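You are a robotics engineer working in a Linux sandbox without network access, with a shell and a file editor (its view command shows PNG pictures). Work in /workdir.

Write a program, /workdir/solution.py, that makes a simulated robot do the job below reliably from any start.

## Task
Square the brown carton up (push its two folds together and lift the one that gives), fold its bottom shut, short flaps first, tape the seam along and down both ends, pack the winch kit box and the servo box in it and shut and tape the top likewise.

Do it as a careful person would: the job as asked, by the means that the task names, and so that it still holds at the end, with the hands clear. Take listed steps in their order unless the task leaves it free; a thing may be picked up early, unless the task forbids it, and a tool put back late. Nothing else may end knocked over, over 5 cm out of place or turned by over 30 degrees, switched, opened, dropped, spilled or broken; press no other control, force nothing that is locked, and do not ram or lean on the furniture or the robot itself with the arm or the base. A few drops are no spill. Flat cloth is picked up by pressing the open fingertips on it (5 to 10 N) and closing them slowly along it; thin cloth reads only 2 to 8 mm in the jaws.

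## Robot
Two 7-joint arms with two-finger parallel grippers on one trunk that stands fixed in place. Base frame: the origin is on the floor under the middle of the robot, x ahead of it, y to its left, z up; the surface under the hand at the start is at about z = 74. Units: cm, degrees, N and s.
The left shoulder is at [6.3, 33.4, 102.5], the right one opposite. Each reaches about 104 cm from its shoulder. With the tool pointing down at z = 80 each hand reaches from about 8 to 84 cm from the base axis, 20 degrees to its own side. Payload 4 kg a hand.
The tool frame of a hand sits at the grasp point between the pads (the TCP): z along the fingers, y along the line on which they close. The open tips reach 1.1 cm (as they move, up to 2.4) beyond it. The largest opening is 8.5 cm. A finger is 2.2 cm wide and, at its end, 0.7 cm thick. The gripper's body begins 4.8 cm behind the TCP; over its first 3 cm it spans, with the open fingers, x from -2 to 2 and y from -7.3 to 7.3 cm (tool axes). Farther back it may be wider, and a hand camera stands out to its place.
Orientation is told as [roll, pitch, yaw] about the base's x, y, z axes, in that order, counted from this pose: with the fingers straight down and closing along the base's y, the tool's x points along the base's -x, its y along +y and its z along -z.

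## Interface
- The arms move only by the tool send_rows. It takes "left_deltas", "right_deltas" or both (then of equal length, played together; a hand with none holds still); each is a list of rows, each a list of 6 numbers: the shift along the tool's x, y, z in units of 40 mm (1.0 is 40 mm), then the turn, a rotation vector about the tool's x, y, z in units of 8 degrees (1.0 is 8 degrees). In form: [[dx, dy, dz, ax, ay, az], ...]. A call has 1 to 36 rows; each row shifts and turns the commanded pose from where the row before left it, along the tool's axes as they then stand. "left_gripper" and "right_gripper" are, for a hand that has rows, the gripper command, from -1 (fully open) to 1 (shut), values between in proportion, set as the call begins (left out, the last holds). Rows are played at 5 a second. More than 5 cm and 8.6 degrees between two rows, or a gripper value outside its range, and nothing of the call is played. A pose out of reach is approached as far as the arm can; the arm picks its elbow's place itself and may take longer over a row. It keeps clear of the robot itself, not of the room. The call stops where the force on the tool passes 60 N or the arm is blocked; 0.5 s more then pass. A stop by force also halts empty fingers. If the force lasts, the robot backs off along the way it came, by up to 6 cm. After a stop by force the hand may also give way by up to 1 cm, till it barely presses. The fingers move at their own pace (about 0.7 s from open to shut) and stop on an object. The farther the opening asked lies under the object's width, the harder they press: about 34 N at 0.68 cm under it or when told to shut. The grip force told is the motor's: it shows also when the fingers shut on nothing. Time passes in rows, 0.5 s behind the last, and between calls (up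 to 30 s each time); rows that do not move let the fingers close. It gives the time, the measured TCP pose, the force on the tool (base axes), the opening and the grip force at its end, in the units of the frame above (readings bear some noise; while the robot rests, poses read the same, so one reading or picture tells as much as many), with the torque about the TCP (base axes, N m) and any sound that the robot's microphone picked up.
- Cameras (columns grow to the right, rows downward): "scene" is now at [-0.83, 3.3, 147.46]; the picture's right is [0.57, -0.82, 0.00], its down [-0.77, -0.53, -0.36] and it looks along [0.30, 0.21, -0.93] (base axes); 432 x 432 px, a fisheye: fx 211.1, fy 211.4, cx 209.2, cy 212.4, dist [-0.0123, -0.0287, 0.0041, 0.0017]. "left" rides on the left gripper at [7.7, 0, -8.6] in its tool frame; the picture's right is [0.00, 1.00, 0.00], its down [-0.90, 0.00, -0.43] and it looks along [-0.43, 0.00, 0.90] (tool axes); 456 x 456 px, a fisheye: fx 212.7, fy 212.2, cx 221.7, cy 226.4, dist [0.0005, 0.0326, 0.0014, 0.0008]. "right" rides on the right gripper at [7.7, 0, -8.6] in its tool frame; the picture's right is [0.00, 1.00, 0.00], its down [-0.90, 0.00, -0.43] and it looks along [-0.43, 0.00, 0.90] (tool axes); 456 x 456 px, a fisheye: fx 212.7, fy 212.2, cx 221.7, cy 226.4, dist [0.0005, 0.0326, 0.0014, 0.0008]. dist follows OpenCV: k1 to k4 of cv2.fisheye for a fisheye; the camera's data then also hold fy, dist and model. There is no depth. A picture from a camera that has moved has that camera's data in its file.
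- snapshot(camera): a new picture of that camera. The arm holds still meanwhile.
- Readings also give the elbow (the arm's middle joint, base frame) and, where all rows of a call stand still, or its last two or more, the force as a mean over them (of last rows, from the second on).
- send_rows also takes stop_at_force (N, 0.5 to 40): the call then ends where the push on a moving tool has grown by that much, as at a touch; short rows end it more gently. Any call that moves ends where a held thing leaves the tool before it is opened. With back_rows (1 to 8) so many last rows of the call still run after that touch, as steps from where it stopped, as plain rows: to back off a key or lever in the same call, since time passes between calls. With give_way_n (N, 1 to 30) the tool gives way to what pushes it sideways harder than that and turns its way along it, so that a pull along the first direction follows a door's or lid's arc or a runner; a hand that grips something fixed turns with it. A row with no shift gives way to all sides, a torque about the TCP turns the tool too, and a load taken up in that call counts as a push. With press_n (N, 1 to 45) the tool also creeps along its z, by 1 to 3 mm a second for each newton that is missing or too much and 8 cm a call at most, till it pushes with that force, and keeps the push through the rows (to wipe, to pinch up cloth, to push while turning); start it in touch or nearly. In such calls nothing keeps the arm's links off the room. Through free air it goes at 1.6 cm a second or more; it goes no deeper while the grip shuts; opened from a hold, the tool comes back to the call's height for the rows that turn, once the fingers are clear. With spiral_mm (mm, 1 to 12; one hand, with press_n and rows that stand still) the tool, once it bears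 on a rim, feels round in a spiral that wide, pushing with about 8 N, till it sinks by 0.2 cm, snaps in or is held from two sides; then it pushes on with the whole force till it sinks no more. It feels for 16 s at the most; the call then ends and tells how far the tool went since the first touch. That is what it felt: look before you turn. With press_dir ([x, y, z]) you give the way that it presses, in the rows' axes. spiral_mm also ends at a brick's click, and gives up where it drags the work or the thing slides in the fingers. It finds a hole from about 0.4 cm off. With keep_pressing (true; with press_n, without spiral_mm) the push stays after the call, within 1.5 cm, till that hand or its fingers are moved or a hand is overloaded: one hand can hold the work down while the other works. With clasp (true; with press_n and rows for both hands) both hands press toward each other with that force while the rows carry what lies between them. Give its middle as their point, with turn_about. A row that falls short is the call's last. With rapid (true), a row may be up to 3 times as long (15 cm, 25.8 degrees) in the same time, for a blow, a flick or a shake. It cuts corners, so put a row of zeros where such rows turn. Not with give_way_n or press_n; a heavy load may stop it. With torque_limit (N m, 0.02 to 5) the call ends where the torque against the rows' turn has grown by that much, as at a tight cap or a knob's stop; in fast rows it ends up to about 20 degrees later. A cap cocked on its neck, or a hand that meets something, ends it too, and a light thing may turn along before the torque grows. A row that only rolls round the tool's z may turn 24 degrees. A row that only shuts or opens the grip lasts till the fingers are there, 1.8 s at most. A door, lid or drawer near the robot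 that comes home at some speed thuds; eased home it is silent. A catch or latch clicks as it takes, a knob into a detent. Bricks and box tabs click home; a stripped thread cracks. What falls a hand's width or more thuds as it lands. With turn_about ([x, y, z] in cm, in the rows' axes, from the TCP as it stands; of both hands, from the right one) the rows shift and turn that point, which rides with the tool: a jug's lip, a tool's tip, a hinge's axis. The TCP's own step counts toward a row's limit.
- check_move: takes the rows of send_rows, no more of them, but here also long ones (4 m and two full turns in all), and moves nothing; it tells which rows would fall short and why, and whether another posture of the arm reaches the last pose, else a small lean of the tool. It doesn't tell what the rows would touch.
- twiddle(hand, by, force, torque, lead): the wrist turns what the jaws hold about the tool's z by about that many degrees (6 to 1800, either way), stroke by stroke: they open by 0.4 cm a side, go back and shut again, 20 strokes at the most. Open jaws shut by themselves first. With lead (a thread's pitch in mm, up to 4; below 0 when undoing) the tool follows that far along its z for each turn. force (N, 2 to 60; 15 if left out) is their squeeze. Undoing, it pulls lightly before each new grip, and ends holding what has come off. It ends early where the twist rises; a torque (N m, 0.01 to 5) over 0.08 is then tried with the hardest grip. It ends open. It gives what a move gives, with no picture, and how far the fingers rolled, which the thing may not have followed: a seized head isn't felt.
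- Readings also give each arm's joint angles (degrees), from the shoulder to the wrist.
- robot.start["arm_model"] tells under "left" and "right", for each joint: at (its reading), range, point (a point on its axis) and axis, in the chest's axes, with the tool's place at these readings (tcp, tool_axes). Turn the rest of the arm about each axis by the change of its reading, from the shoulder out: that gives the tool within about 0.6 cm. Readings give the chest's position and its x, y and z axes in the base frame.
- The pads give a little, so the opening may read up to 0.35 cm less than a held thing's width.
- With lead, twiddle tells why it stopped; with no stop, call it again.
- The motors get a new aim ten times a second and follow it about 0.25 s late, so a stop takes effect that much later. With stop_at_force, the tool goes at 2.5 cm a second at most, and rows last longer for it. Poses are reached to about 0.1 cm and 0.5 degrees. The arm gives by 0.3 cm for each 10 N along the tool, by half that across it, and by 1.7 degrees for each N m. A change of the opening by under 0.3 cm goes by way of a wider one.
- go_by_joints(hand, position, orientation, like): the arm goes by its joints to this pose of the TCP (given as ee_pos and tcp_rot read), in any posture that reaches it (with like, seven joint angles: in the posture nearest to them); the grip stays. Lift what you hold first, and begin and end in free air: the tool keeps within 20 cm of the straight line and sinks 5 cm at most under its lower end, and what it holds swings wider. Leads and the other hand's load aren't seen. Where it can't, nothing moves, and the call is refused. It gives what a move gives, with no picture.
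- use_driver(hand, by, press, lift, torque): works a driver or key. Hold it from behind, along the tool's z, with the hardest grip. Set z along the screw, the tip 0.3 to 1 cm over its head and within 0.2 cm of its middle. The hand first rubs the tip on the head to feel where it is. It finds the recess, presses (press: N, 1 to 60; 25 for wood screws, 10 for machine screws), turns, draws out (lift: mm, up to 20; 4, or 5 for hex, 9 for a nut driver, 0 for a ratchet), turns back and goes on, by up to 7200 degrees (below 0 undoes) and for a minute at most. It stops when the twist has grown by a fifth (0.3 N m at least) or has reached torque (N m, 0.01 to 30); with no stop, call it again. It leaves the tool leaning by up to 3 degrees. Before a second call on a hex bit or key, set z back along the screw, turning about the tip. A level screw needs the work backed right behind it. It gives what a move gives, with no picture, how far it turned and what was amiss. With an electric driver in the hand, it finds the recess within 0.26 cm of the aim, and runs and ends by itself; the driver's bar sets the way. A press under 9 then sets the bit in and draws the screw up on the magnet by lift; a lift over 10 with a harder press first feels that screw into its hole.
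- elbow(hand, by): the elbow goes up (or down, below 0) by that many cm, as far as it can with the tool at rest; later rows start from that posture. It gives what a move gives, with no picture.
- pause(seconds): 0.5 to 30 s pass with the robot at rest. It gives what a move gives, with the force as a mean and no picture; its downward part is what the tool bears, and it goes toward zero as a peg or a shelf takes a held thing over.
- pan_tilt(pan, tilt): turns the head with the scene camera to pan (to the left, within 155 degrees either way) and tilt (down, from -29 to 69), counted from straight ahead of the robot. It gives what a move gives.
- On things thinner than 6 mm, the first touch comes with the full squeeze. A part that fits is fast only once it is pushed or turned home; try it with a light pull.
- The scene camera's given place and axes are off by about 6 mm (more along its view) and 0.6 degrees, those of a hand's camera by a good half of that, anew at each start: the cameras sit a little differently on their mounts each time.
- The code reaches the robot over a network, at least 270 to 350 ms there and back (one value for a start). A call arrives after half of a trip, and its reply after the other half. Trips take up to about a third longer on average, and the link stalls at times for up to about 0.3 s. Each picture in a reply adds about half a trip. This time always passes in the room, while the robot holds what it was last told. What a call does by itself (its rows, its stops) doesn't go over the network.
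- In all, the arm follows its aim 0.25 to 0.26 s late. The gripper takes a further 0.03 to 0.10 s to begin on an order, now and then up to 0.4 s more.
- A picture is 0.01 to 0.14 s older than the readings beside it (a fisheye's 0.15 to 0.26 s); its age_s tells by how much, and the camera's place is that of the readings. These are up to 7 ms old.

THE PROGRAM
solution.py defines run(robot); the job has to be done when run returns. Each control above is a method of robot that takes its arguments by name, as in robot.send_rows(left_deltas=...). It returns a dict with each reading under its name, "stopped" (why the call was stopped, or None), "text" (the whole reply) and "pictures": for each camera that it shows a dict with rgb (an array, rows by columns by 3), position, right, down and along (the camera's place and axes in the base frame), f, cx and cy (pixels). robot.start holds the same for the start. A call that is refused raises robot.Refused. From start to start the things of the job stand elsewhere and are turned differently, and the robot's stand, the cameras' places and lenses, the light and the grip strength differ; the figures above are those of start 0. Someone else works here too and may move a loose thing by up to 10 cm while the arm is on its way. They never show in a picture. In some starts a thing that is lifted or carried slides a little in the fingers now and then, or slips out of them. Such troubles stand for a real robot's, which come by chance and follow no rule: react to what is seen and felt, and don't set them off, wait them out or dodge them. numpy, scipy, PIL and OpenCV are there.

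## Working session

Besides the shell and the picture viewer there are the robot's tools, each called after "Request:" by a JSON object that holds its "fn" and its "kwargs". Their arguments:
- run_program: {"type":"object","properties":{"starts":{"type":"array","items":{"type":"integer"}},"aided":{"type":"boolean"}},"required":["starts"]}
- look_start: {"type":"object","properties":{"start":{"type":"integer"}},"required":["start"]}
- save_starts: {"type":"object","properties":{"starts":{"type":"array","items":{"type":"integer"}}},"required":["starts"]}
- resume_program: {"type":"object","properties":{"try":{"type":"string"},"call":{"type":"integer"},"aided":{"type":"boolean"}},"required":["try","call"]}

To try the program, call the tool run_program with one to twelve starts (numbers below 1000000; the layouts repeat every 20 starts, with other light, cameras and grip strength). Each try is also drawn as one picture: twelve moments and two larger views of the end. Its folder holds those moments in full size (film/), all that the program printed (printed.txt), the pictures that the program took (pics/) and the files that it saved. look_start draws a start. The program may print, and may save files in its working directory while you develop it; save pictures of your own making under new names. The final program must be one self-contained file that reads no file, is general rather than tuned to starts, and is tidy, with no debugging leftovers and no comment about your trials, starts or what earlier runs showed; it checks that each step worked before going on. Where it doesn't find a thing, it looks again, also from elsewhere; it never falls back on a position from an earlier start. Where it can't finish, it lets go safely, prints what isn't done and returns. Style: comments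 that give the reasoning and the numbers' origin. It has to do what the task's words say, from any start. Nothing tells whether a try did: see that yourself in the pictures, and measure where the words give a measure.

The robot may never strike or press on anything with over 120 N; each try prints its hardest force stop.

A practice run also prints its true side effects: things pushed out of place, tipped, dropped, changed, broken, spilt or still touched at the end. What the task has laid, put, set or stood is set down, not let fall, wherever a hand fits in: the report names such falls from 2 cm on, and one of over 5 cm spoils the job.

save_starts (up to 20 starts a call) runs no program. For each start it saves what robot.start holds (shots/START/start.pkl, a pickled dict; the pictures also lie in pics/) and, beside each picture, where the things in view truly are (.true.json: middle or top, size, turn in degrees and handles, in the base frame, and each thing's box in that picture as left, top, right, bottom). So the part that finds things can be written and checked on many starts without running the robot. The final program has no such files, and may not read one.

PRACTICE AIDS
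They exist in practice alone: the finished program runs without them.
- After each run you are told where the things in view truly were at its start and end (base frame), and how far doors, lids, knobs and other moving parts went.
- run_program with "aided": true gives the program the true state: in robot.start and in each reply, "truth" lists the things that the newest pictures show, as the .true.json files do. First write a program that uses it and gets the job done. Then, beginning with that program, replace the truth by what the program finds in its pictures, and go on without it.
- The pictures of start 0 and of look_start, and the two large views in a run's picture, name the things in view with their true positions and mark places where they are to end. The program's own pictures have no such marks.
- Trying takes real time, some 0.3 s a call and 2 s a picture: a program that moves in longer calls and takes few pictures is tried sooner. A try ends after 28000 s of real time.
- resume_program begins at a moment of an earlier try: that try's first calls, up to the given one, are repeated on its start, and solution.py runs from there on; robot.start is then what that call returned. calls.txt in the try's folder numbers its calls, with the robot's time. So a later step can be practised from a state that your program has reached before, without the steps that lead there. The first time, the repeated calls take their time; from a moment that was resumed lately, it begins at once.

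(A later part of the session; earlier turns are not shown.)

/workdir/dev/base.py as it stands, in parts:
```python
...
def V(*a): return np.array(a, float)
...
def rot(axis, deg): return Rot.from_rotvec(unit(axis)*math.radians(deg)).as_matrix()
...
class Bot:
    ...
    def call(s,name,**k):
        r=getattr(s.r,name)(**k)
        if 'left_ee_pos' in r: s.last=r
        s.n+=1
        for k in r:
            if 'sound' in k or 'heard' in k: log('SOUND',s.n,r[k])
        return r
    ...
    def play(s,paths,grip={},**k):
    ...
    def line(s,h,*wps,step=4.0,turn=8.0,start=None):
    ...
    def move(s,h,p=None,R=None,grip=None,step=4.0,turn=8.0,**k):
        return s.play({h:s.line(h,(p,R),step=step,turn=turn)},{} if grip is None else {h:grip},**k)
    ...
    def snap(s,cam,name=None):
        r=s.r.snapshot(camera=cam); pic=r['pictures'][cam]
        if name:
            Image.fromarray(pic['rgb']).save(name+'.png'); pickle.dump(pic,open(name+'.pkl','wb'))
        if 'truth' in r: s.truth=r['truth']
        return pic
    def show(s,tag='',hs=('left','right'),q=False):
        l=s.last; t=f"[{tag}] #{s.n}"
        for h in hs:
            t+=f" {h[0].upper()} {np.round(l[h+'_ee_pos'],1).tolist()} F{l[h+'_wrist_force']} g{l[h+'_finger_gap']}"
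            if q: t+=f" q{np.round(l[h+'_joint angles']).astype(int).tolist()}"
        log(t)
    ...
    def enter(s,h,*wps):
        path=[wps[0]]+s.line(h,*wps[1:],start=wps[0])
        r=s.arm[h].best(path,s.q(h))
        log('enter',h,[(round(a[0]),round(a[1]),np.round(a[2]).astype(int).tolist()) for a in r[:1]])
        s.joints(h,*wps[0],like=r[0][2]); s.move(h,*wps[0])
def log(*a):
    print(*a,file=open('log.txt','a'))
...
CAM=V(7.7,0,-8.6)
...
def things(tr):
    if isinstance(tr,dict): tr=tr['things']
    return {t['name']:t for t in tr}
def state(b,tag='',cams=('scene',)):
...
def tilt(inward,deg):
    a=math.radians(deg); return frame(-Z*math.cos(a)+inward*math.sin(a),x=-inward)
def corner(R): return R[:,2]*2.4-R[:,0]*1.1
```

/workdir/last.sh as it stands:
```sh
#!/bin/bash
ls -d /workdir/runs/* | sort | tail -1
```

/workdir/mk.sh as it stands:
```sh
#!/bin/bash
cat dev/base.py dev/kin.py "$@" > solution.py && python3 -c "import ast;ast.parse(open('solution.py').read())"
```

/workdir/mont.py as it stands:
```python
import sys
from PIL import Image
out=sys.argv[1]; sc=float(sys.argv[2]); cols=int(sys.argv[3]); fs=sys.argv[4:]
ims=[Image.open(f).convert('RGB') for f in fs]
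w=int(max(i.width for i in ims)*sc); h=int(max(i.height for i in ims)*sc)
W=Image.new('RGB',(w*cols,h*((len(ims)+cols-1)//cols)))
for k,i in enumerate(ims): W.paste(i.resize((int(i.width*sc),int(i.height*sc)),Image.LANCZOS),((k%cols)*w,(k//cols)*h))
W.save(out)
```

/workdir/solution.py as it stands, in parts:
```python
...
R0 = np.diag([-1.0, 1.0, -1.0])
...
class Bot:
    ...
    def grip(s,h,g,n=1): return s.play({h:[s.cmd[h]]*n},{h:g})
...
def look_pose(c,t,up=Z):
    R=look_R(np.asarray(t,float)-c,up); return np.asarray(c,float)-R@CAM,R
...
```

```bash
cd /workdir; cat > lg.sh <<'E'
#!/bin/bash
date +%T; sed -e 's/[a-z]*[BT]=-*0 //g' $(/workdir/last.sh)/log.txt | grep -v '^STOP stopped in row .*changed' | cut -c1-${1:-260}
E
chmod +x lg.sh; ./lg.sh;  cp $(./last.sh)/film.png tmp/a.png
```

```text
18:03:43
<s> backW=178 leftW=2 rightW=2 | [49.5, -6.0, 74.2] yaw -90.0 tilt 0
[at] #1 L [49.4, 6.4, 76.5] F[0.1, 0.3, 1.4] g0.01 R [49.4, -34.1, 77.2] F[0.5, -0.6, 0.3] g0.0
[up] #3 L [49.6, 7.9, 76.5] F[-0.1, 19.5, 5.2] g0.01 R [49.4, -31.1, 79.7] F[0.5, -24.2, 2.7] g0.0
<u> backW=168 leftW=12 rightW=12 | [49.7, -4.4, 74.2] yaw -90.0 tilt 0
[up] #4 L [49.5, 7.1, 76.5] F[-0.3, 8.7, 2.1] g0.01 R [49.5, -31.4, 82.7] F[0.3, -6.9, 1.2] g0.0
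<u> backW=161 leftW=19 rightW=19 | [49.6, -5.2, 74.5] yaw -90.0 tilt 2
[40] #5 L [49.5, 7.1, 76.5] F[0.5, 7.5, 2.1] g0.01 R [49.5, -30.5, 84.8] F[0.8, -6.8, 1.6] g0.0
<u> backW=145 leftW=35 rightW=35 | [49.6, -5.4, 74.2] yaw -90.0 tilt 0
[40] #6 L [49.7, 7.8, 76.9] F[1.6, 3.2, 7.2] g0.01 R [49.6, -30.6, 84.9] F[0.0, -7.9, 3.2] g0.0
<u> backW=140 leftW=40 rightW=40 | [49.7, -5.5, 75.0] yaw -90.0 tilt 4
[top] #7 L [49.7, 7.8, 76.9] F[1.4, 3.5, 7.2] g0.01 R [49.6, -18.8, 91.2] F[-1.6, -2.4, 19.6] g0.0
<top> backW=86 leftW=94 rightW=94 | [49.7, -5.6, 75.1] yaw -90.0 tilt 5
[back] #8 L [49.7, 7.8, 76.9] F[1.1, 4.1, 7.5] g0.01 R [49.6, -29.7, 86.0] F[-0.3, -9.1, 6.7] g0.0
<back90> backW=134 leftW=46 rightW=46 | [49.8, -5.6, 75.1] yaw -90.0 tilt 5
<5s> backW=134 leftW=46 rightW=46 | [49.8, -5.5, 75.1] yaw -90.0 tilt 5
[top] #10 L [49.7, 7.8, 76.8] F[2.7, 2.2, 6.4] g0.01 R [49.4, -13.6, 89.3] F[0.8, -1.3, 0.4] g0.0
<top> backW=63 leftW=117 rightW=117 | [49.8, -5.7, 75.2] yaw -90.0 tilt 5
[back] #11 L [49.7, 7.6, 76.8] F[1.9, 1.1, 5.1] g0.01 R [49.4, -29.3, 85.6] F[-0.2, -0.3, -0.4] g0.0
<back110> backW=126 leftW=54 rightW=54 | [49.8, -5.7, 75.0] yaw -90.0 tilt 4
<5s> backW=126 leftW=54 rightW=54 | [49.8, -5.8, 75.0] yaw -90.0 tilt 4
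<35s> backW=126 leftW=54 rightW=54 | [49.7, -5.8, 75.0] yaw -90.0 tilt 4
```

```bash
cd /workdir; cat > dev/e6.py <<'E'
def run(robot):
    b=Bot(robot)
    T=things(robot.start['truth'])
    c=V(*T['brown carton']['centre']); c[2]=74; yaw=T['brown carton']['yaw']
    ef=rot(Z,yaw+90)@X; el=np.cross(Z,ef)
    b.call('pan_tilt',pan=-8,tilt=55)
    RL=tilt(-el,7); RR=tilt(el,0)
    pl=c+el*11.0-corner(RL)+Z*.32; pr=c-el*27-corner(RR)+Z*.8
    b.play({h:[b.cmd[h]] for h in b.cmd},{'left':1,'right':1})
    b.enter('left',(pl+Z*20,RL),(pl,RL)); b.enter('right',(pr+Z*20,RR),(pr,RR),(pr+el*18+Z*15,RR))
    b.play({'left':b.line('left',(pl+Z*3+el*.5,RL),(pl+el*.5,RL),(pl,RL),step=2),'right':b.line('right',(pr+Z*3,RR),(pr,RR),step=2)}); b.show('at')
    b.move('right',pr+el*3,stop_at_force=4,step=.3)
    d=[float(x) for x in RR.T@el]
    b.move('right',b.cmd['right'][0]+Z*2.5,RR,step=.2,press_n=25,press_dir=d); b.show(f'up')
    b.move('right',b.cmd['right'][0]+Z*3,RR,step=.3,press_n=8,press_dir=d); b.show(f'up')
    T=state(b,f'u')
    A=c+el*11.5; B=c-el*10.5+Z*.35
    def fold(a):
        a=math.radians(a); return B-el*(15*math.cos(a)+.35*math.sin(a))+Z*(15*math.sin(a)-1.8)
    RL2=tilt(-el,25); RR=tilt(el,15)
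    b.play({'right':b.line('right',(fold(45)-corner(RR)-el*.5,RR),step=.5,turn=2)}); b.show('45'); state(b,'u')
    b.play({'left':b.line('left',(A+Z*1.1-corner(RL2),RL2),step=.5,turn=4)}); b.show('45'); state(b,'u')
    def arc(a0,a1): 
        b.play({'right':b.line('right',*[(fold(a)-corner(RR),RR) for a in np.linspace(a0,a1,2+abs(a1-a0)//6)],step=2)}); b.show(f'arc{a1}'); state(b,'arc')
    arc(50,90); arc(90,30); arc(30,90); b.call('pause',seconds=30); b.call('pause',seconds=30); arc(90,30)
    for k in range(3): arc(30,90); arc(90,30)
    arc(30,90)
    # hand on top, and on over to the other side
    b.move('right',b.cmd['right'][0]+Z*1.2,step=.5)
    state(b,'z',('scene','left','right'))
E
./mk.sh dev/e6.py
```

```text
(no output)
```

Request:
{"fn": "run_program", "kwargs": {"starts": [12], "aided": true}}

```text
start 12: the program ran to its end; ended at 153 s after 43 calls; force stops 3, the hardest at 76 N; side effects: none; picture: runs/008_start12/film.png
truly, at the start (base frame, cm): brown carton middle [45.1, -6.7, 74.2], turned -95.0 degrees; winch kit box middle [37.9, 28.0, 76.2], turned 30.0 degrees; brown carton inside top [40.6, -6.3, 81.8], turned -95.0 degrees; servo box middle [63.9, 11.1, 75.8], turned 85.0 degrees; brown carton back top flap middle [52.7, -22.4, 75.1], turned to 0.0 degrees (shut 90.0, open 0.0); brown carton back wall middle [43.8, -21.6, 75.1], turned to 178.0 degrees (shut 90.0, open 0.0); brown carton front top flap middle [53.9, -7.4, 74.2], turned to 0.0 degrees (shut 90.0, open 0.0); brown carton left top flap middle [53.8, -3.9, 74.8], turned to 0.0 degrees (shut 90.0, open 0.0); brown carton back bottom flap middle [35.0, -20.9, 75.1], turned to 0.0 degrees (shut 90.0, open 0.0); brown carton left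 wall middle [45.4, -3.2, 74.8], turned to 2.0 degrees (shut 90.0, open 0.0); brown carton front bottom flap middle [36.2, -6.0, 74.2], turned to 0.0 degrees (shut 90.0, open 0.0); brown carton left bottom flap middle [36.9, -2.5, 74.8], turned to 0.0 degrees (shut 90.0, open 0.0); carton leaflet middle [82.1, -16.5, 87.3], turned -84.0 degrees; red tape gun middle [48.0, -48.9, 76.9], turned 14.0 degrees; teal club t-shirt middle [80.1, 28.1, 77.8]
truly, at the end (base frame, cm): brown carton middle [45.4, -4.8, 74.2], turned -95.0 degrees; winch kit box middle [37.9, 28.0, 76.2], turned 30.0 degrees; brown carton inside top [41.0, -4.4, 81.8], turned -95.0 degrees; servo box middle [63.9, 11.1, 75.8], turned 85.0 degrees; brown carton left wall middle [45.8, -0.5, 77.8], turned to 25.8 degrees (shut 90.0, open 0.0); brown carton back wall middle [44.2, -18.2, 81.1], turned to 154.2 degrees (shut 90.0, open 0.0); brown carton left bottom flap middle [37.3, 0.3, 77.8], turned to 0.0 degrees (shut 90.0, open 0.0); brown carton left top flap middle [54.2, -1.2, 77.8], turned to 0.0 degrees (shut 90.0, open 0.0); brown carton back bottom flap middle [35.4, -17.5, 81.1], turned to 0.0 degrees (shut 90.0, open 0.0); brown carton back top flap middle [53.1, -19.0, 81.1], turned to 0.0 degrees (shut 90.0, open 0.0); brown carton right wall middle [43.8, -22.6, 77.5], turned to 25.8 degrees (shut 90.0, open 0.0); brown carton right bottom flap middle [35.4, -21.8, 77.5], turned to -0.0 degrees (shut 90.0, open 0.0); brown carton front bottom flap middle [36.5, -4.0, 74.2], turned to 0.1 degrees (shut 90.0, open 0.0); brown carton front top flap middle [54.2, -5.6, 74.2], turned to 0.3 degrees (shut 90.0, open 0.0); brown carton right top flap middle [52.3, -23.3, 77.5], turned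 to -0.0 degrees (shut 90.0, open 0.0); red tape gun middle [48.0, -48.9, 76.9], turned 14.0 degrees
truly, parts that move: brown carton back top flap turns from 90 (shut) to 0 (open) degrees: 0 at the start, 0 to 0 on the way, 0 at the end; brown carton back wall turns from 90 (shut) to 0 (open) degrees: 178 at the start, 90.2 to 178 on the way, 154.2 at the end; brown carton front top flap turns from 90 (shut) to 0 (open) degrees: 0 at the start, 0 to 0.3 on the way, 0.3 at the end; brown carton left top flap turns from 90 (shut) to 0 (open) degrees: 0 at the start, 0 to 0 on the way, 0 at the end; brown carton back bottom flap turns from 90 (shut) to 0 (open) degrees: 0 at the start, 0 to 0 on the way, 0 at the end; brown carton left wall turns from 90 (shut) to 0 (open) degrees: 2 at the start, 2 to 89.8 on the way, 25.8 at the end; brown carton front bottom flap turns from 90 (shut) to 0 (open) degrees: 0 at the start, 0 to 0.1 on the way, 0.1 at the end; brown carton left bottom flap turns from 90 (shut) to 0 (open) degrees: 0 at the start, 0 to 0 on the way, 0 at the end
```

```bash
cd /workdir; ./lg.sh; python3 mont.py tmp/a.png 1.3 3 $(./last.sh)/z_*.png
```

```text
18:09:47
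enter left [(31, 37, [-10, 52, -84, 87, -130, -80, 21])]
enter right [(32, 24, [-32, 16, -37, 106, 11, 62, -104])]
[at] #7 L [46.1, 5.8, 76.5] F[-0.5, 1.8, 3.4] g0.01 R [42.7, -34.8, 77.2] F[0.2, 0.6, 0.1] g0.0
[up] #9 L [46.4, 7.0, 76.5] F[1.4, 19.7, 4.0] g0.01 R [42.8, -31.8, 79.8] F[-1.4, -22.9, 3.2] g0.0
[up] #10 L [46.3, 6.3, 76.5] F[1.4, 7.7, 1.5] g0.01 R [42.9, -32.1, 82.7] F[-0.1, -6.9, 0.8] g0.0
<u> backW=163 leftW=17 | [45.2, -6.0, 74.7] yaw -95.0 tilt 3
[45] #11 L [46.3, 6.4, 76.5] F[1.7, 10.1, 1.8] g0.01 R [43.2, -30.4, 85.5] F[-1.6, -11.8, 6.5] g0.0
<u> backW=142 leftW=38 | [45.2, -6.0, 74.2] yaw -95.0 tilt 0
[45] #12 L [46.3, 7.3, 76.6] F[0.7, 5.9, -1.9] g0.01 R [43.2, -30.1, 85.4] F[-0.5, -7.1, 3.7] g0.0
<u> backW=141 leftW=39 | [45.2, -5.6, 74.5] yaw -95.0 tilt 2
LAG right 1.8 [-21.2, 25.0, -40.3, 111.6, 1.9, 42.1, -111.5] 
[arc90] #13 L [46.3, 7.6, 76.7] F[0.7, 11.0, -1.2] g0.01 R [44.2, -18.8, 91.3] F[-1.6, -3.8, 31.2] g0.0
<arc> backW=90 leftW=90 | [45.3, -5.4, 74.6] yaw -94.0 tilt 2
STOP stopped in row 3 (right hand): the force on the tool passed its limit 
[arc30] #14 L [46.3, 7.6, 76.7] F[-0.4, 2.0, -1.3] g0.01 R [44.3, -19.2, 91.3] F[-1.7, -1.8, 5.4] g0.0
<arc> backW=92 leftW=88 | [45.4, -5.5, 74.6] yaw -94.0 tilt 2
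LAG right 1.7 [-21.0, 24.9, -39.3, 111.5, 1.5, 42.8, -110.5] 
[arc90] #15 L [46.3, 8.0, 76.6] F[-0.2, 8.4, -1.5] g0.01 R [44.0, -19.3, 91.2] F[-7.4, -5.9, 39.9] g0.0
<arc> backW=94 leftW=86 | [45.2, -5.1, 74.6] yaw -95.0 tilt 2
STOP stopped in row 2 (right hand): the force on the tool passed its limit 
[arc30] #18 L [46.4, 7.8, 76.6] F[-0.6, 2.2, 1.5] g0.01 R [44.4, -19.3, 91.3] F[-1.9, -2.7, 5.3] g0.0
<arc> backW=93 leftW=87 | [45.4, -5.3, 74.6] yaw -94.0 tilt 2
LAG right 1.6 [-20.8, 25.0, -39.0, 111.3, 1.2, 42.6, -110.4] 
[arc90] #19 L [46.4, 8.2, 76.6] F[-1.3, 7.4, 0.7] g0.01 R [44.2, -19.2, 91.2] F[-5.2, -7.3, 39.9] g0.0
<arc> backW=94 leftW=86 | [45.4, -4.9, 74.5] yaw -95.0 tilt 2
STOP stopped in row 2 (right hand): the force on the tool passed its limit 
[arc30] #20 L [46.4, 8.2, 76.6] F[-0.8, 2.1, 1.4] g0.01 R [44.3, -19.1, 91.3] F[-2.0, -2.6, 4.8] g0.0
<arc> backW=94 leftW=86 | [45.4, -4.9, 74.5] yaw -94.0 tilt 2
[arc90] #21 L [46.5, 8.2, 76.6] F[0.3, 1.0, 3.2] g0.01 R [44.0, -19.2, 89.4] F[0.7, 1.0, -0.4] g0.0
<arc> backW=154 leftW=26 | [45.4, -4.8, 74.3] yaw -95.0 tilt 1
[arc30] #22 L [46.5, 8.2, 76.6] F[1.7, -0.2, 2.9] g0.01 R [43.0, -31.8, 82.0] F[1.3, -0.1, -0.4] g0.0
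<arc> backW=154 leftW=26 | [45.4, -4.8, 74.3] yaw -95.0 tilt 1
[arc90] #23 L [46.5, 8.2, 76.6] F[1.3, 1.5, 3.1] g0.01 R [43.9, -19.2, 89.5] F[-0.1, 0.3, -0.4] g0.0
<arc> backW=154 leftW=26 | [45.4, -4.8, 74.2] yaw -95.0 tilt 0
[arc30] #24 L [46.5, 8.2, 76.6] F[1.3, 0.2, 2.0] g0.01 R [42.9, -31.8, 81.7] F[0.6, 0.5, 0.5] g0.0
<arc> backW=154 leftW=26 | [45.4, -4.8, 74.2] yaw -95.0 tilt 0
[arc90] #25 L [46.5, 8.2, 76.6] F[0.1, 0.8, 2.0] g0.01 R [44.0, -19.1, 89.5] F[-0.5, -0.2, 0.8] g0.0
<arc> backW=154 leftW=26 | [45.4, -4.8, 74.2] yaw -95.0 tilt 0
<z> backW=154 leftW=26 rightW=26 | [45.4, -4.8, 74.2] yaw -95.0 tilt 0
```

View /workdir/tmp/a.png

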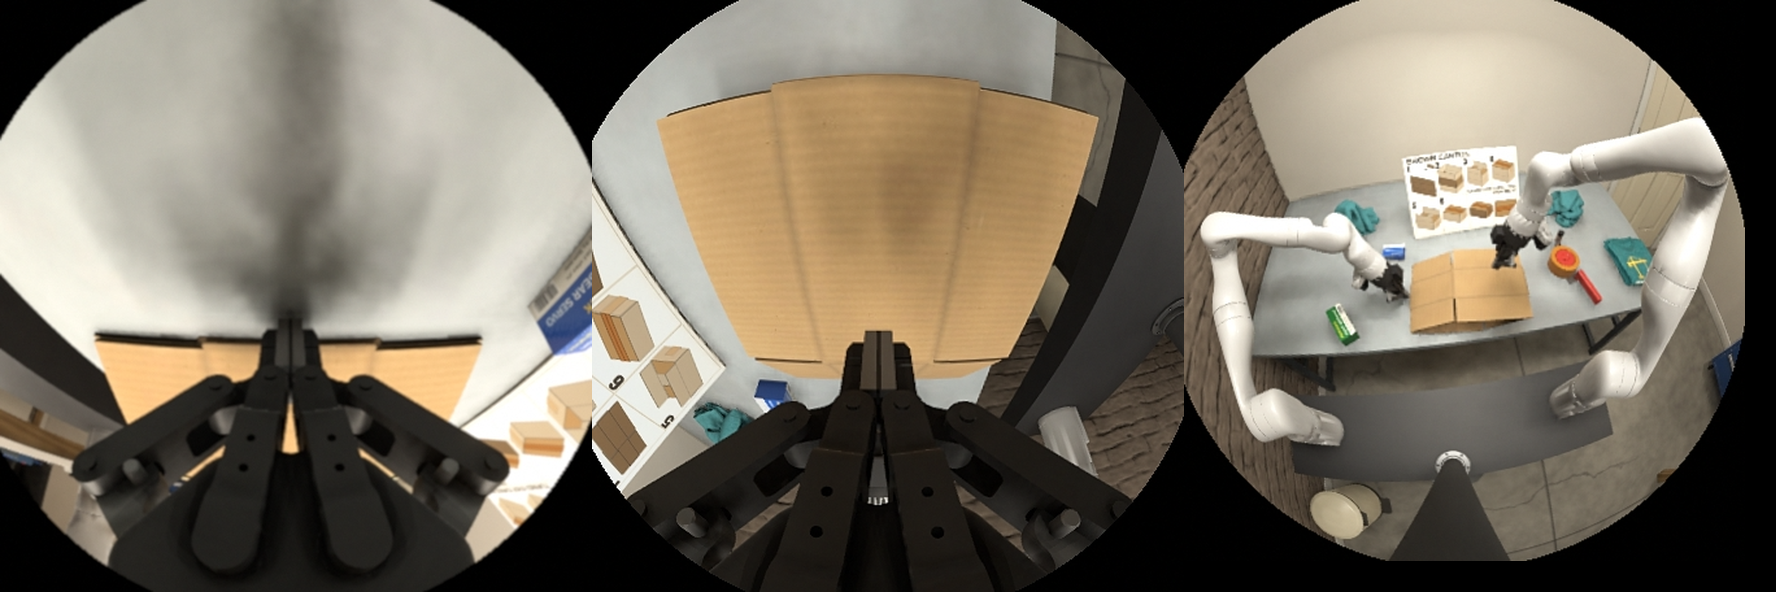

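```bash
cd /workdir
cat > dev/e7.py <<'E'
def gunR(beta,pull=-X):
    """tool rotation with gun upright; u points away from pull, beta below level"""
    a=math.radians(beta); u=-pull*math.cos(a)-Z*math.sin(a); w=-pull*math.sin(a)+Z*math.cos(a)
    return np.column_stack([-u,w,-np.cross(u,w)])
ROLLER=V(-19.6,-3.35,0)
def gunpose(c,beta,pull=-X):
    R=gunR(beta,pull); return c-R@ROLLER,R
def run(robot):
    b=Bot(robot)
    T=things(robot.start['truth']); g=T['red tape gun']
    c=V(*T['brown carton']['centre']); c[2]=74
    b.call('pan_tilt',pan=-15,tilt=52)
    Rg=rot(Z,g['yaw']); p=V(*g['centre'])+Rg@V(-5.5,-1.7,0); R=Rg@R0
    s=c+V(8,-16,1.25+1.2)
    pl,Rl=look_pose(s+V(-5,22,8),s+V(-5,0,2),up=-Z)
    b.enter('left',(pl+Z*12,Rl),(pl,Rl)); b.move('left',pl,Rl)
    b.enter('right',(p+Z*20,R),(p,R),(p+Z*25,R),gunpose(s+Z*12,60),gunpose(s,60),gunpose(s-X*15,60))
    b.move('right',p+Z*6,R,grip=-.2); b.move('right',p,R,step=1.5); b.grip('right',1,5); b.show('grip')
    b.move('right',p+Z*12,step=1); b.call('pause',seconds=1); b.show('lift'); log(b.last['right_ft_torque'])
    T=state(b,'lift',('scene','right')); log(T['red tape gun'])
    b.move('right',p+Z*25); b.move('right',*gunpose(s+Z*12,60),turn=5); b.call('pause',seconds=1); b.show('up',q=True); log(b.last['right_ft_torque'])
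    T=state(b,'up',('scene','right','left')); log(T['red tape gun'])
    b.move('right',*gunpose(s+Z*2,60)); b.move('right',*gunpose(s-Z*2,60),step=.3,stop_at_force=3); b.show('touch')
    state(b,'touch',('left',))
    for k in range(3):
        b.move('right',b.cmd['right'][0]-Z*.3,step=.2); b.call('pause',seconds=1); b.show('press'); log(b.last['right_ft_torque'])
    state(b,'press',('left',))
    for k in range(3):
        b.move('right',b.cmd['right'][0]-X*4,step=.5); b.call('pause',seconds=1); b.show('drag'); log(b.last['right_ft_torque'])
        state(b,f'drag{k}',('left',))
    b.move('right',b.cmd['right'][0]+Z*5,step=.5); b.call('pause',seconds=1); b.show('raise')
    T=state(b,f'raise',('left','scene')); log(T.keys())
E
./mk.sh dev/e7.py
```

```text
(no output)
```

Request:
{"fn": "run_program", "kwargs": {"starts": [11], "aided": true}}

```text
start 11: the program crashed; ended at 3 s after 2 calls; force stops 0; side effects: none; picture: runs/009_start11/film.png
truly, at the start (base frame, cm): brown carton middle [49.5, -6.0, 74.2], turned -90.0 degrees; winch kit box middle [44.1, 12.8, 76.2], turned 60.0 degrees; brown carton inside top [45.0, -6.0, 81.8], turned -90.0 degrees; servo box middle [62.6, 25.0, 75.8], turned 70.0 degrees; brown carton back wall middle [49.5, -21.0, 75.1], turned to 178.0 degrees (shut 90.0, open 0.0); brown carton back top flap middle [58.4, -21.0, 75.1], turned to 0.0 degrees (shut 90.0, open 0.0); brown carton front top flap middle [58.4, -6.0, 74.2], turned to 0.0 degrees (shut 90.0, open 0.0); brown carton left wall middle [49.5, -2.5, 74.8], turned to 2.0 degrees (shut 90.0, open 0.0); brown carton left top flap middle [58.0, -2.5, 74.8], turned to 0.0 degrees (shut 90.0, open 0.0); brown carton back bottom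 flap middle [40.6, -21.0, 75.1], turned to 0.0 degrees (shut 90.0, open 0.0); carton leaflet middle [77.5, -13.5, 87.3], turned -90.0 degrees; brown carton front bottom flap middle [40.6, -6.0, 74.2], turned to 0.0 degrees (shut 90.0, open 0.0); brown carton left bottom flap middle [41.0, -2.5, 74.8], turned to 0.0 degrees (shut 90.0, open 0.0); teal club t-shirt middle [80.1, 28.2, 77.8]; red tape gun middle [50.5, -46.4, 76.9], turned 0.0 degrees
truly, at the end (base frame, cm): brown carton middle [49.5, -6.0, 74.2], turned -90.0 degrees; winch kit box middle [44.1, 12.8, 76.2], turned 60.0 degrees; brown carton inside top [45.0, -6.0, 81.8], turned -90.0 degrees; servo box middle [62.6, 25.0, 75.8], turned 70.0 degrees; brown carton back wall middle [49.5, -21.0, 75.1], turned to 178.0 degrees (shut 90.0, open 0.0); brown carton back top flap middle [58.4, -21.0, 75.1], turned to 0.0 degrees (shut 90.0, open 0.0); brown carton front top flap middle [58.4, -6.0, 74.2], turned to 0.0 degrees (shut 90.0, open 0.0); brown carton left wall middle [49.5, -2.5, 74.8], turned to 2.0 degrees (shut 90.0, open 0.0); brown carton left top flap middle [58.0, -2.5, 74.8], turned to 0.0 degrees (shut 90.0, open 0.0); brown carton back bottom flap middle [40.6, -21.0, 75.1], turned to 0.0 degrees (shut 90.0, open 0.0); carton leaflet middle [77.5, -13.5, 87.3], turned -90.0 degrees; brown carton front bottom flap middle [40.6, -6.0, 74.2], turned to 0.0 degrees (shut 90.0, open 0.0); brown carton left bottom flap middle [41.0, -2.5, 74.8], turned to 0.0 degrees (shut 90.0, open 0.0); teal club t-shirt middle [80.1, 28.2, 77.8]; red tape gun middle [50.5, -46.4, 76.9], turned 0.0 degrees
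truly, parts that move: brown carton back wall turns from 90 (shut) to 0 (open) degrees: 178 at the start, 178 to 178 on the way, 178 at the end; brown carton back top flap turns from 90 (shut) to 0 (open) degrees: 0 at the start, 0 to 0 on the way, 0 at the end; brown carton front top flap turns from 90 (shut) to 0 (open) degrees: 0 at the start, 0 to 0 on the way, 0 at the end; brown carton left wall turns from 90 (shut) to 0 (open) degrees: 2 at the start, 2 to 2 on the way, 2 at the end; brown carton left top flap turns from 90 (shut) to 0 (open) degrees: 0 at the start, 0 to 0 on the way, 0 at the end; brown carton back bottom flap turns from 90 (shut) to 0 (open) degrees: 0 at the start, 0 to 0 on the way, 0 at the end; brown carton front bottom flap turns from 90 (shut) to 0 (open) degrees: 0 at the start, 0 to 0 on the way, 0 at the end; brown carton left bottom flap turns from 90 (shut) to 0 (open) degrees: 0 at the start, 0 to 0 on the way, 0 at the end
Traceback (most recent call last):
  File "solution.py", line 195, in run
    b.enter('left',(pl+Z*12,Rl),(pl,Rl)); b.move('left',pl,Rl)
    ~~~~~~~^^^^^^^^^^^^^^^^^^^^^^^^^^^^^
  File "solution.py", line 91, in enter
    s.joints(h,*wps[0],like=r[0][2]); s.move(h,*wps[0])
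    ~~~~~~~~^^^^^^^^^^^^^^^^^^^^^^^^
  File "solution.py", line 73, in joints
    r=s.call('go_by_joints',**k); s.cmd[h]=s.pose(h); return r
  File "solution.py", line 30, in call
    r=getattr(s.r,name)(**k)
Refused: it found no way there; nothing moved
```

```bash
cd /workdir; ./lg.sh 400; r=$(./last.sh); python3 mont.py tmp/a.png 1.1 4 $r/{lift_right,up_scene,up_left,press_left,drag0_left,drag2_left,raise_left,raise_scene}.png
```

```text
18:14:41
enter left [(32, 53, [0, 46, -43, 88, -26, 33, -97])]Traceback (most recent call last):
  File "/workdir/mont.py", line 4, in <module>
    ims=[Image.open(f).convert('RGB') for f in fs]
         ~~~~~~~~~~^^^
    fp = builtins.open(filename, "rb")
FileNotFoundError: [Errno 2] No such file or directory: '/workdir/runs/009_start11/lift_right.png'
```

View /workdir/tmp/a.png

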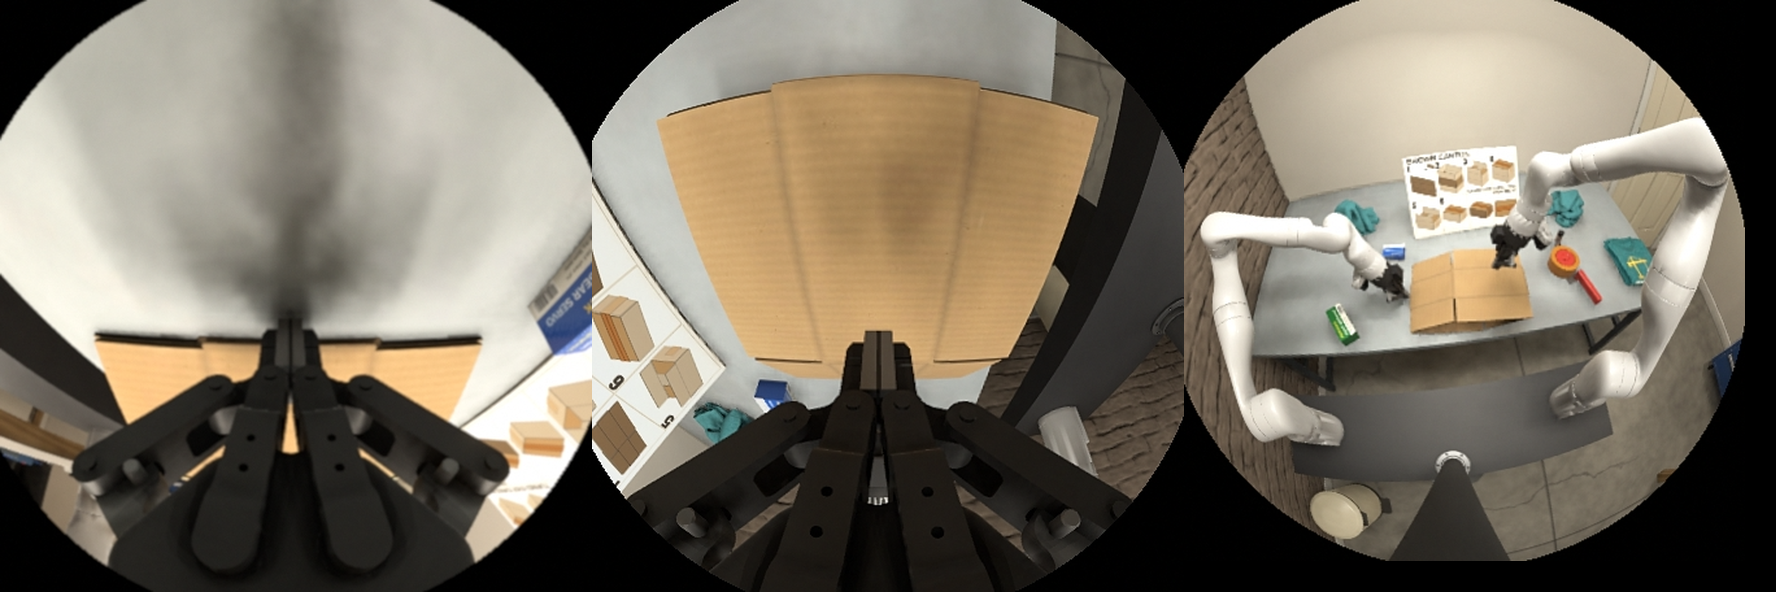

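```bash
cd /workdir; python3 - <<'E'
s=open('dev/e7.py').read().split('\n')
i=[k for k,l in enumerate(s) if "b.enter('left'" in l][0]
s[i],s[i+1]=s[i+1],s[i]
open('dev/e7.py','w').write('\n'.join(s))
E
./mk.sh dev/e7.py; rm tmp/a.png
```

```text
(no output)
```

Request:
{"fn": "run_program", "kwargs": {"starts": [11], "aided": true}}

```text
start 11: the program ran to its end; ended at 83 s after 42 calls; force stops 0; side effects: tape gun is still touched; picture: runs/010_start11/film.png
truly, at the start (base frame, cm): brown carton middle [49.5, -6.0, 74.2], turned -90.0 degrees; winch kit box middle [44.1, 12.8, 76.2], turned 60.0 degrees; brown carton inside top [45.0, -6.0, 81.8], turned -90.0 degrees; servo box middle [62.6, 25.0, 75.8], turned 70.0 degrees; brown carton back wall middle [49.5, -21.0, 75.1], turned to 178.0 degrees (shut 90.0, open 0.0); brown carton back top flap middle [58.4, -21.0, 75.1], turned to 0.0 degrees (shut 90.0, open 0.0); brown carton front top flap middle [58.4, -6.0, 74.2], turned to 0.0 degrees (shut 90.0, open 0.0); brown carton left wall middle [49.5, -2.5, 74.8], turned to 2.0 degrees (shut 90.0, open 0.0); brown carton left top flap middle [58.0, -2.5, 74.8], turned to 0.0 degrees (shut 90.0, open 0.0); brown carton back bottom flap middle [40.6, -21.0, 75.1], turned to 0.0 degrees (shut 90.0, open 0.0); carton leaflet middle [77.5, -13.5, 87.3], turned -90.0 degrees; brown carton front bottom flap middle [40.6, -6.0, 74.2], turned to 0.0 degrees (shut 90.0, open 0.0); brown carton left bottom flap middle [41.0, -2.5, 74.8], turned to 0.0 degrees (shut 90.0, open 0.0); teal club t-shirt middle [80.1, 28.2, 77.8]; red tape gun middle [50.5, -46.4, 76.9], turned 0.0 degrees
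truly, at the end (base frame, cm): winch kit box middle [44.1, 12.8, 76.2], turned 60.0 degrees; brown carton inside top [45.0, -6.0, 81.8], turned -90.0 degrees; servo box middle [62.6, 25.0, 75.8], turned 70.0 degrees; red tape gun middle [43.0, -21.9, 95.1], turned -1.0 degrees; brown carton front top flap middle [58.4, -6.0, 74.2], turned to 0.0 degrees (shut 90.0, open 0.0); brown carton back wall middle [49.5, -21.0, 75.1], turned to 178.0 degrees (shut 90.0, open 0.0); brown carton left wall middle [49.5, -2.5, 74.8], turned to 2.0 degrees (shut 90.0, open 0.0); brown carton left top flap middle [58.0, -2.5, 74.8], turned to 0.0 degrees (shut 90.0, open 0.0); brown carton back top flap middle [58.4, -21.0, 75.1], turned to 0.3 degrees (shut 90.0, open 0.0); brown carton front bottom flap middle [40.6, -6.0, 74.2], turned to -0.0 degrees (shut 90.0, open 0.0); brown carton left bottom flap middle [41.0, -2.5, 74.8], turned to 0.0 degrees (shut 90.0, open 0.0); brown carton back bottom flap middle [40.6, -21.0, 75.1], turned to 0.0 degrees (shut 90.0, open 0.0); carton leaflet middle [77.5, -13.5, 87.3], turned -90.0 degrees
truly, parts that move: brown carton back wall turns from 90 (shut) to 0 (open) degrees: 178 at the start, 178 to 178 on the way, 178 at the end; brown carton back top flap turns from 90 (shut) to 0 (open) degrees: 0 at the start, 0 to 0.4 on the way, 0.3 at the end; brown carton front top flap turns from 90 (shut) to 0 (open) degrees: 0 at the start, 0 to 0 on the way, 0 at the end; brown carton left wall turns from 90 (shut) to 0 (open) degrees: 2 at the start, 2 to 2 on the way, 2 at the end; brown carton left top flap turns from 90 (shut) to 0 (open) degrees: 0 at the start, 0 to 0 on the way, 0 at the end; brown carton back bottom flap turns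 from 90 (shut) to 0 (open) degrees: 0 at the start, 0 to 0 on the way, 0 at the end; brown carton front bottom flap turns from 90 (shut) to 0 (open) degrees: 0 at the start, 0 to 0 on the way, -0 at the end; brown carton left bottom flap turns from 90 (shut) to 0 (open) degrees: 0 at the start, 0 to 0 on the way, 0 at the end
```

```bash
cd /workdir; ./lg.sh 400; r=$(./last.sh); python3 mont.py tmp/a.png 1.1 4 $r/{lift_right,up_scene,up_left,press_left,drag0_left,drag2_left,raise_left,raise_scene}.png
```

```text
18:17:41
enter right [(16, 18, [-67, 52, -92, 96, 52, 87, 151])]
enter left [(32, 53, [0, 46, -43, 88, -26, 33, -97])]
[grip] #9 L [52.4, -11.6, 84.7] F[-0.5, -0.1, -0.5] g8.53 R [45.1, -48.1, 77.0] F[-0.8, -0.3, 3.0] g2.21
[lift] #11 L [52.4, -11.6, 84.7] F[0.1, -0.4, 0.5] g8.53 R [44.9, -48.0, 88.9] F[-0.2, -0.5, -4.6] g2.21
[-0.05, 0.32, 0.01]
<lift> backW=178 leftW=2 rightW=2 | [49.5, -6.0, 74.2] yaw -90.0 tilt 0
{'name': 'red tape gun', 'centre': [50.3, -46.3, 88.8], 'size': [30.7, 12.5, 5.8], 'yaw': 0.0, 'tilt': 0, 'foot_top_z': [85.8, 91.8], 'handles': [[41.0, -48.0, 88.8]]}
[up] #14 L [52.4, -11.6, 84.7] F[-0.2, 0.7, 0.0] g8.53 q[-1, 59, -44, 92, -28, 20, -84] R [50.7, -22.1, 107.1] F[-0.3, 0.8, -4.4] g2.21 q[-62, 84, -88, 96, -8, 57, 123]
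[-0.01, 0.22, -0.01]
<up> backW=178 leftW=2 rightW=2 | [49.5, -6.0, 74.2] yaw -90.0 tilt 0
{'name': 'red tape gun', 'centre': [54.9, -21.9, 103.3], 'size': [30.7, 12.5, 5.8], 'yaw': 0.0, 'tilt': 90, 'foot_top_z': [86.9, 119.7], 'handles': [[48.7, -21.9, 110.5]]}
[touch] #16 L [52.4, -11.6, 84.7] F[-0.2, -0.4, -0.3] g8.53 R [50.7, -22.0, 94.8] F[-0.3, -0.1, -2.0] g2.21
<touch> backW=178 leftW=2 
[press] #18 L [52.4, -11.6, 84.7] F[0.4, 0.1, 0.5] g8.53 R [50.7, -22.1, 94.8] F[-0.9, -0.6, 2.6] g2.21
[0.06, -0.15, -0.05]
[press] #20 L [52.4, -11.6, 84.7] F[0.4, -0.1, 0.3] g8.53 R [50.7, -22.1, 94.7] F[-1.8, -1.0, 8.2] g2.21
[0.0, -0.4, -0.06]
[press] #22 L [52.4, -11.6, 84.7] F[1.0, 0.3, -1.2] g8.53 R [50.6, -22.0, 94.5] F[-1.2, -1.5, 10.5] g2.21
[0.05, -0.6, -0.09]
<press> backW=178 leftW=2 
[drag] #24 L [52.4, -11.6, 84.7] F[0.1, 0.7, -0.3] g8.53 R [46.8, -22.0, 94.4] F[1.4, -0.1, 8.8] g2.26
[0.19, -1.08, -0.03]
<drag0> backW=178 leftW=2 
[drag] #26 L [52.4, -11.6, 84.7] F[-0.2, 0.1, -0.5] g8.53 R [42.8, -22.1, 94.4] F[1.0, -0.1, 9.0] g2.26
[0.08, -1.06, -0.05]
<drag1> backW=178 leftW=2 
[drag] #28 L [52.4, -11.6, 84.7] F[-0.4, 0.1, -0.1] g8.53 R [38.8, -22.0, 94.3] F[1.9, 0.1, 9.4] g2.26
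[0.1, -1.06, -0.04]
<drag2> backW=178 leftW=2 
[raise] #30 L [52.4, -11.6, 84.7] F[-0.3, 0.0, 0.2] g8.53 R [38.8, -22.1, 98.9] F[0.0, 0.5, -3.4] g2.2
<raise> backW=178 leftW=2 
dict_keys(['winch kit box', 'brown carton inside', 'servo box', 'red tape gun', 'brown carton front top flap', 'brown carton back wall', 'brown carton left wall', 'brown carton left top flap', 'brown carton back top flap', 'brown carton front bottom flap', 'brown carton left bottom flap', 'brown carton back bottom flap', 'carton leaflet'])
```

View /workdir/tmp/a.png

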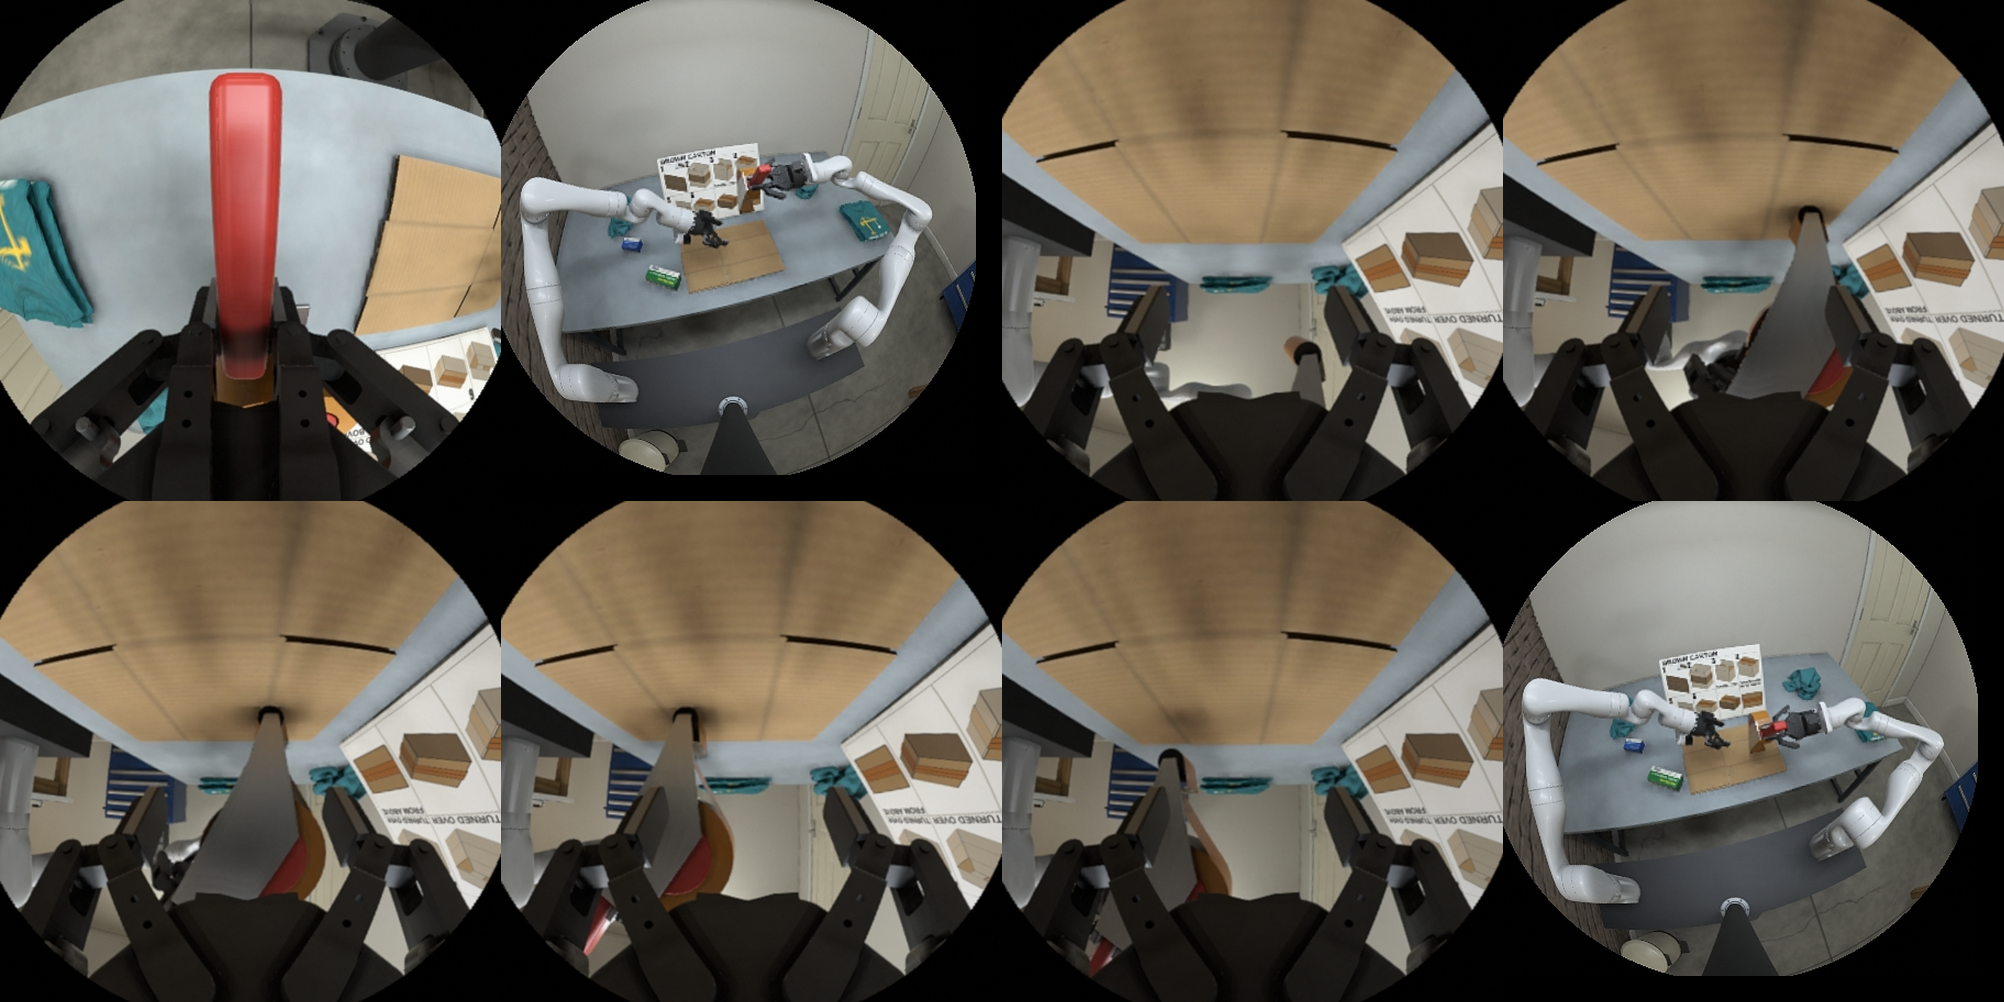

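```bash
cd /workdir; python3 - <<'E'
s=open('dev/e7.py').read()
open('dev/gun.py','w').write(s[:s.index('def run')])
E
cat > dev/e8.py <<'E'
def run(robot):
    b=Bot(robot)
    s=V(50,-22,74+1.25+1.2)
    # tip close to the left camera
    cam=b.cmd['left'][0]+b.cmd['left'][1]@CAM
    b.move('right',*gunpose(s+Z*10,60))
    b.move('left',b.cmd['left'][0]+V(0,6,4))
    p,R=gunpose(V(52,-14,82),90); 
    for k,yaw in enumerate((0,35,-50)):
        Q=rot(Z,yaw)@R; b.move('right',V(52,-14,81)-Q@ROLLER,Q); b.snap('left',f'tip{k}')
    b.move('right',*gunpose(s+Z*6,90))
    b.move('left',b.cmd['left'][0]+V(0,-3,-2))
    for beta,x0,dx in ((30,55,-8),(30,45,8),(90,52,-8),(120,50,-8),(130,48,-8),(140,48,-8)):
        s[0]=x0
        b.move('right',*gunpose(s+Z*3,beta)); b.move('right',*gunpose(s-Z*2,beta),step=.3,stop_at_force=3)
        b.move('right',b.cmd['right'][0]-Z*1.2,step=.3); b.show(f'{beta} press',('right',))
        b.move('right',b.cmd['right'][0]+X*dx,step=.7); b.call('pause',seconds=1); b.show('drag',('right',))
        b.move('right',b.cmd['right'][0]+Z*4,step=1); b.call('pause',seconds=1); b.show('raise',('right',))
        state(b,f'r{beta}_{dx}',('left',))
E
./mk.sh dev/gun.py dev/e8.py
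```

```text
(no output)
```

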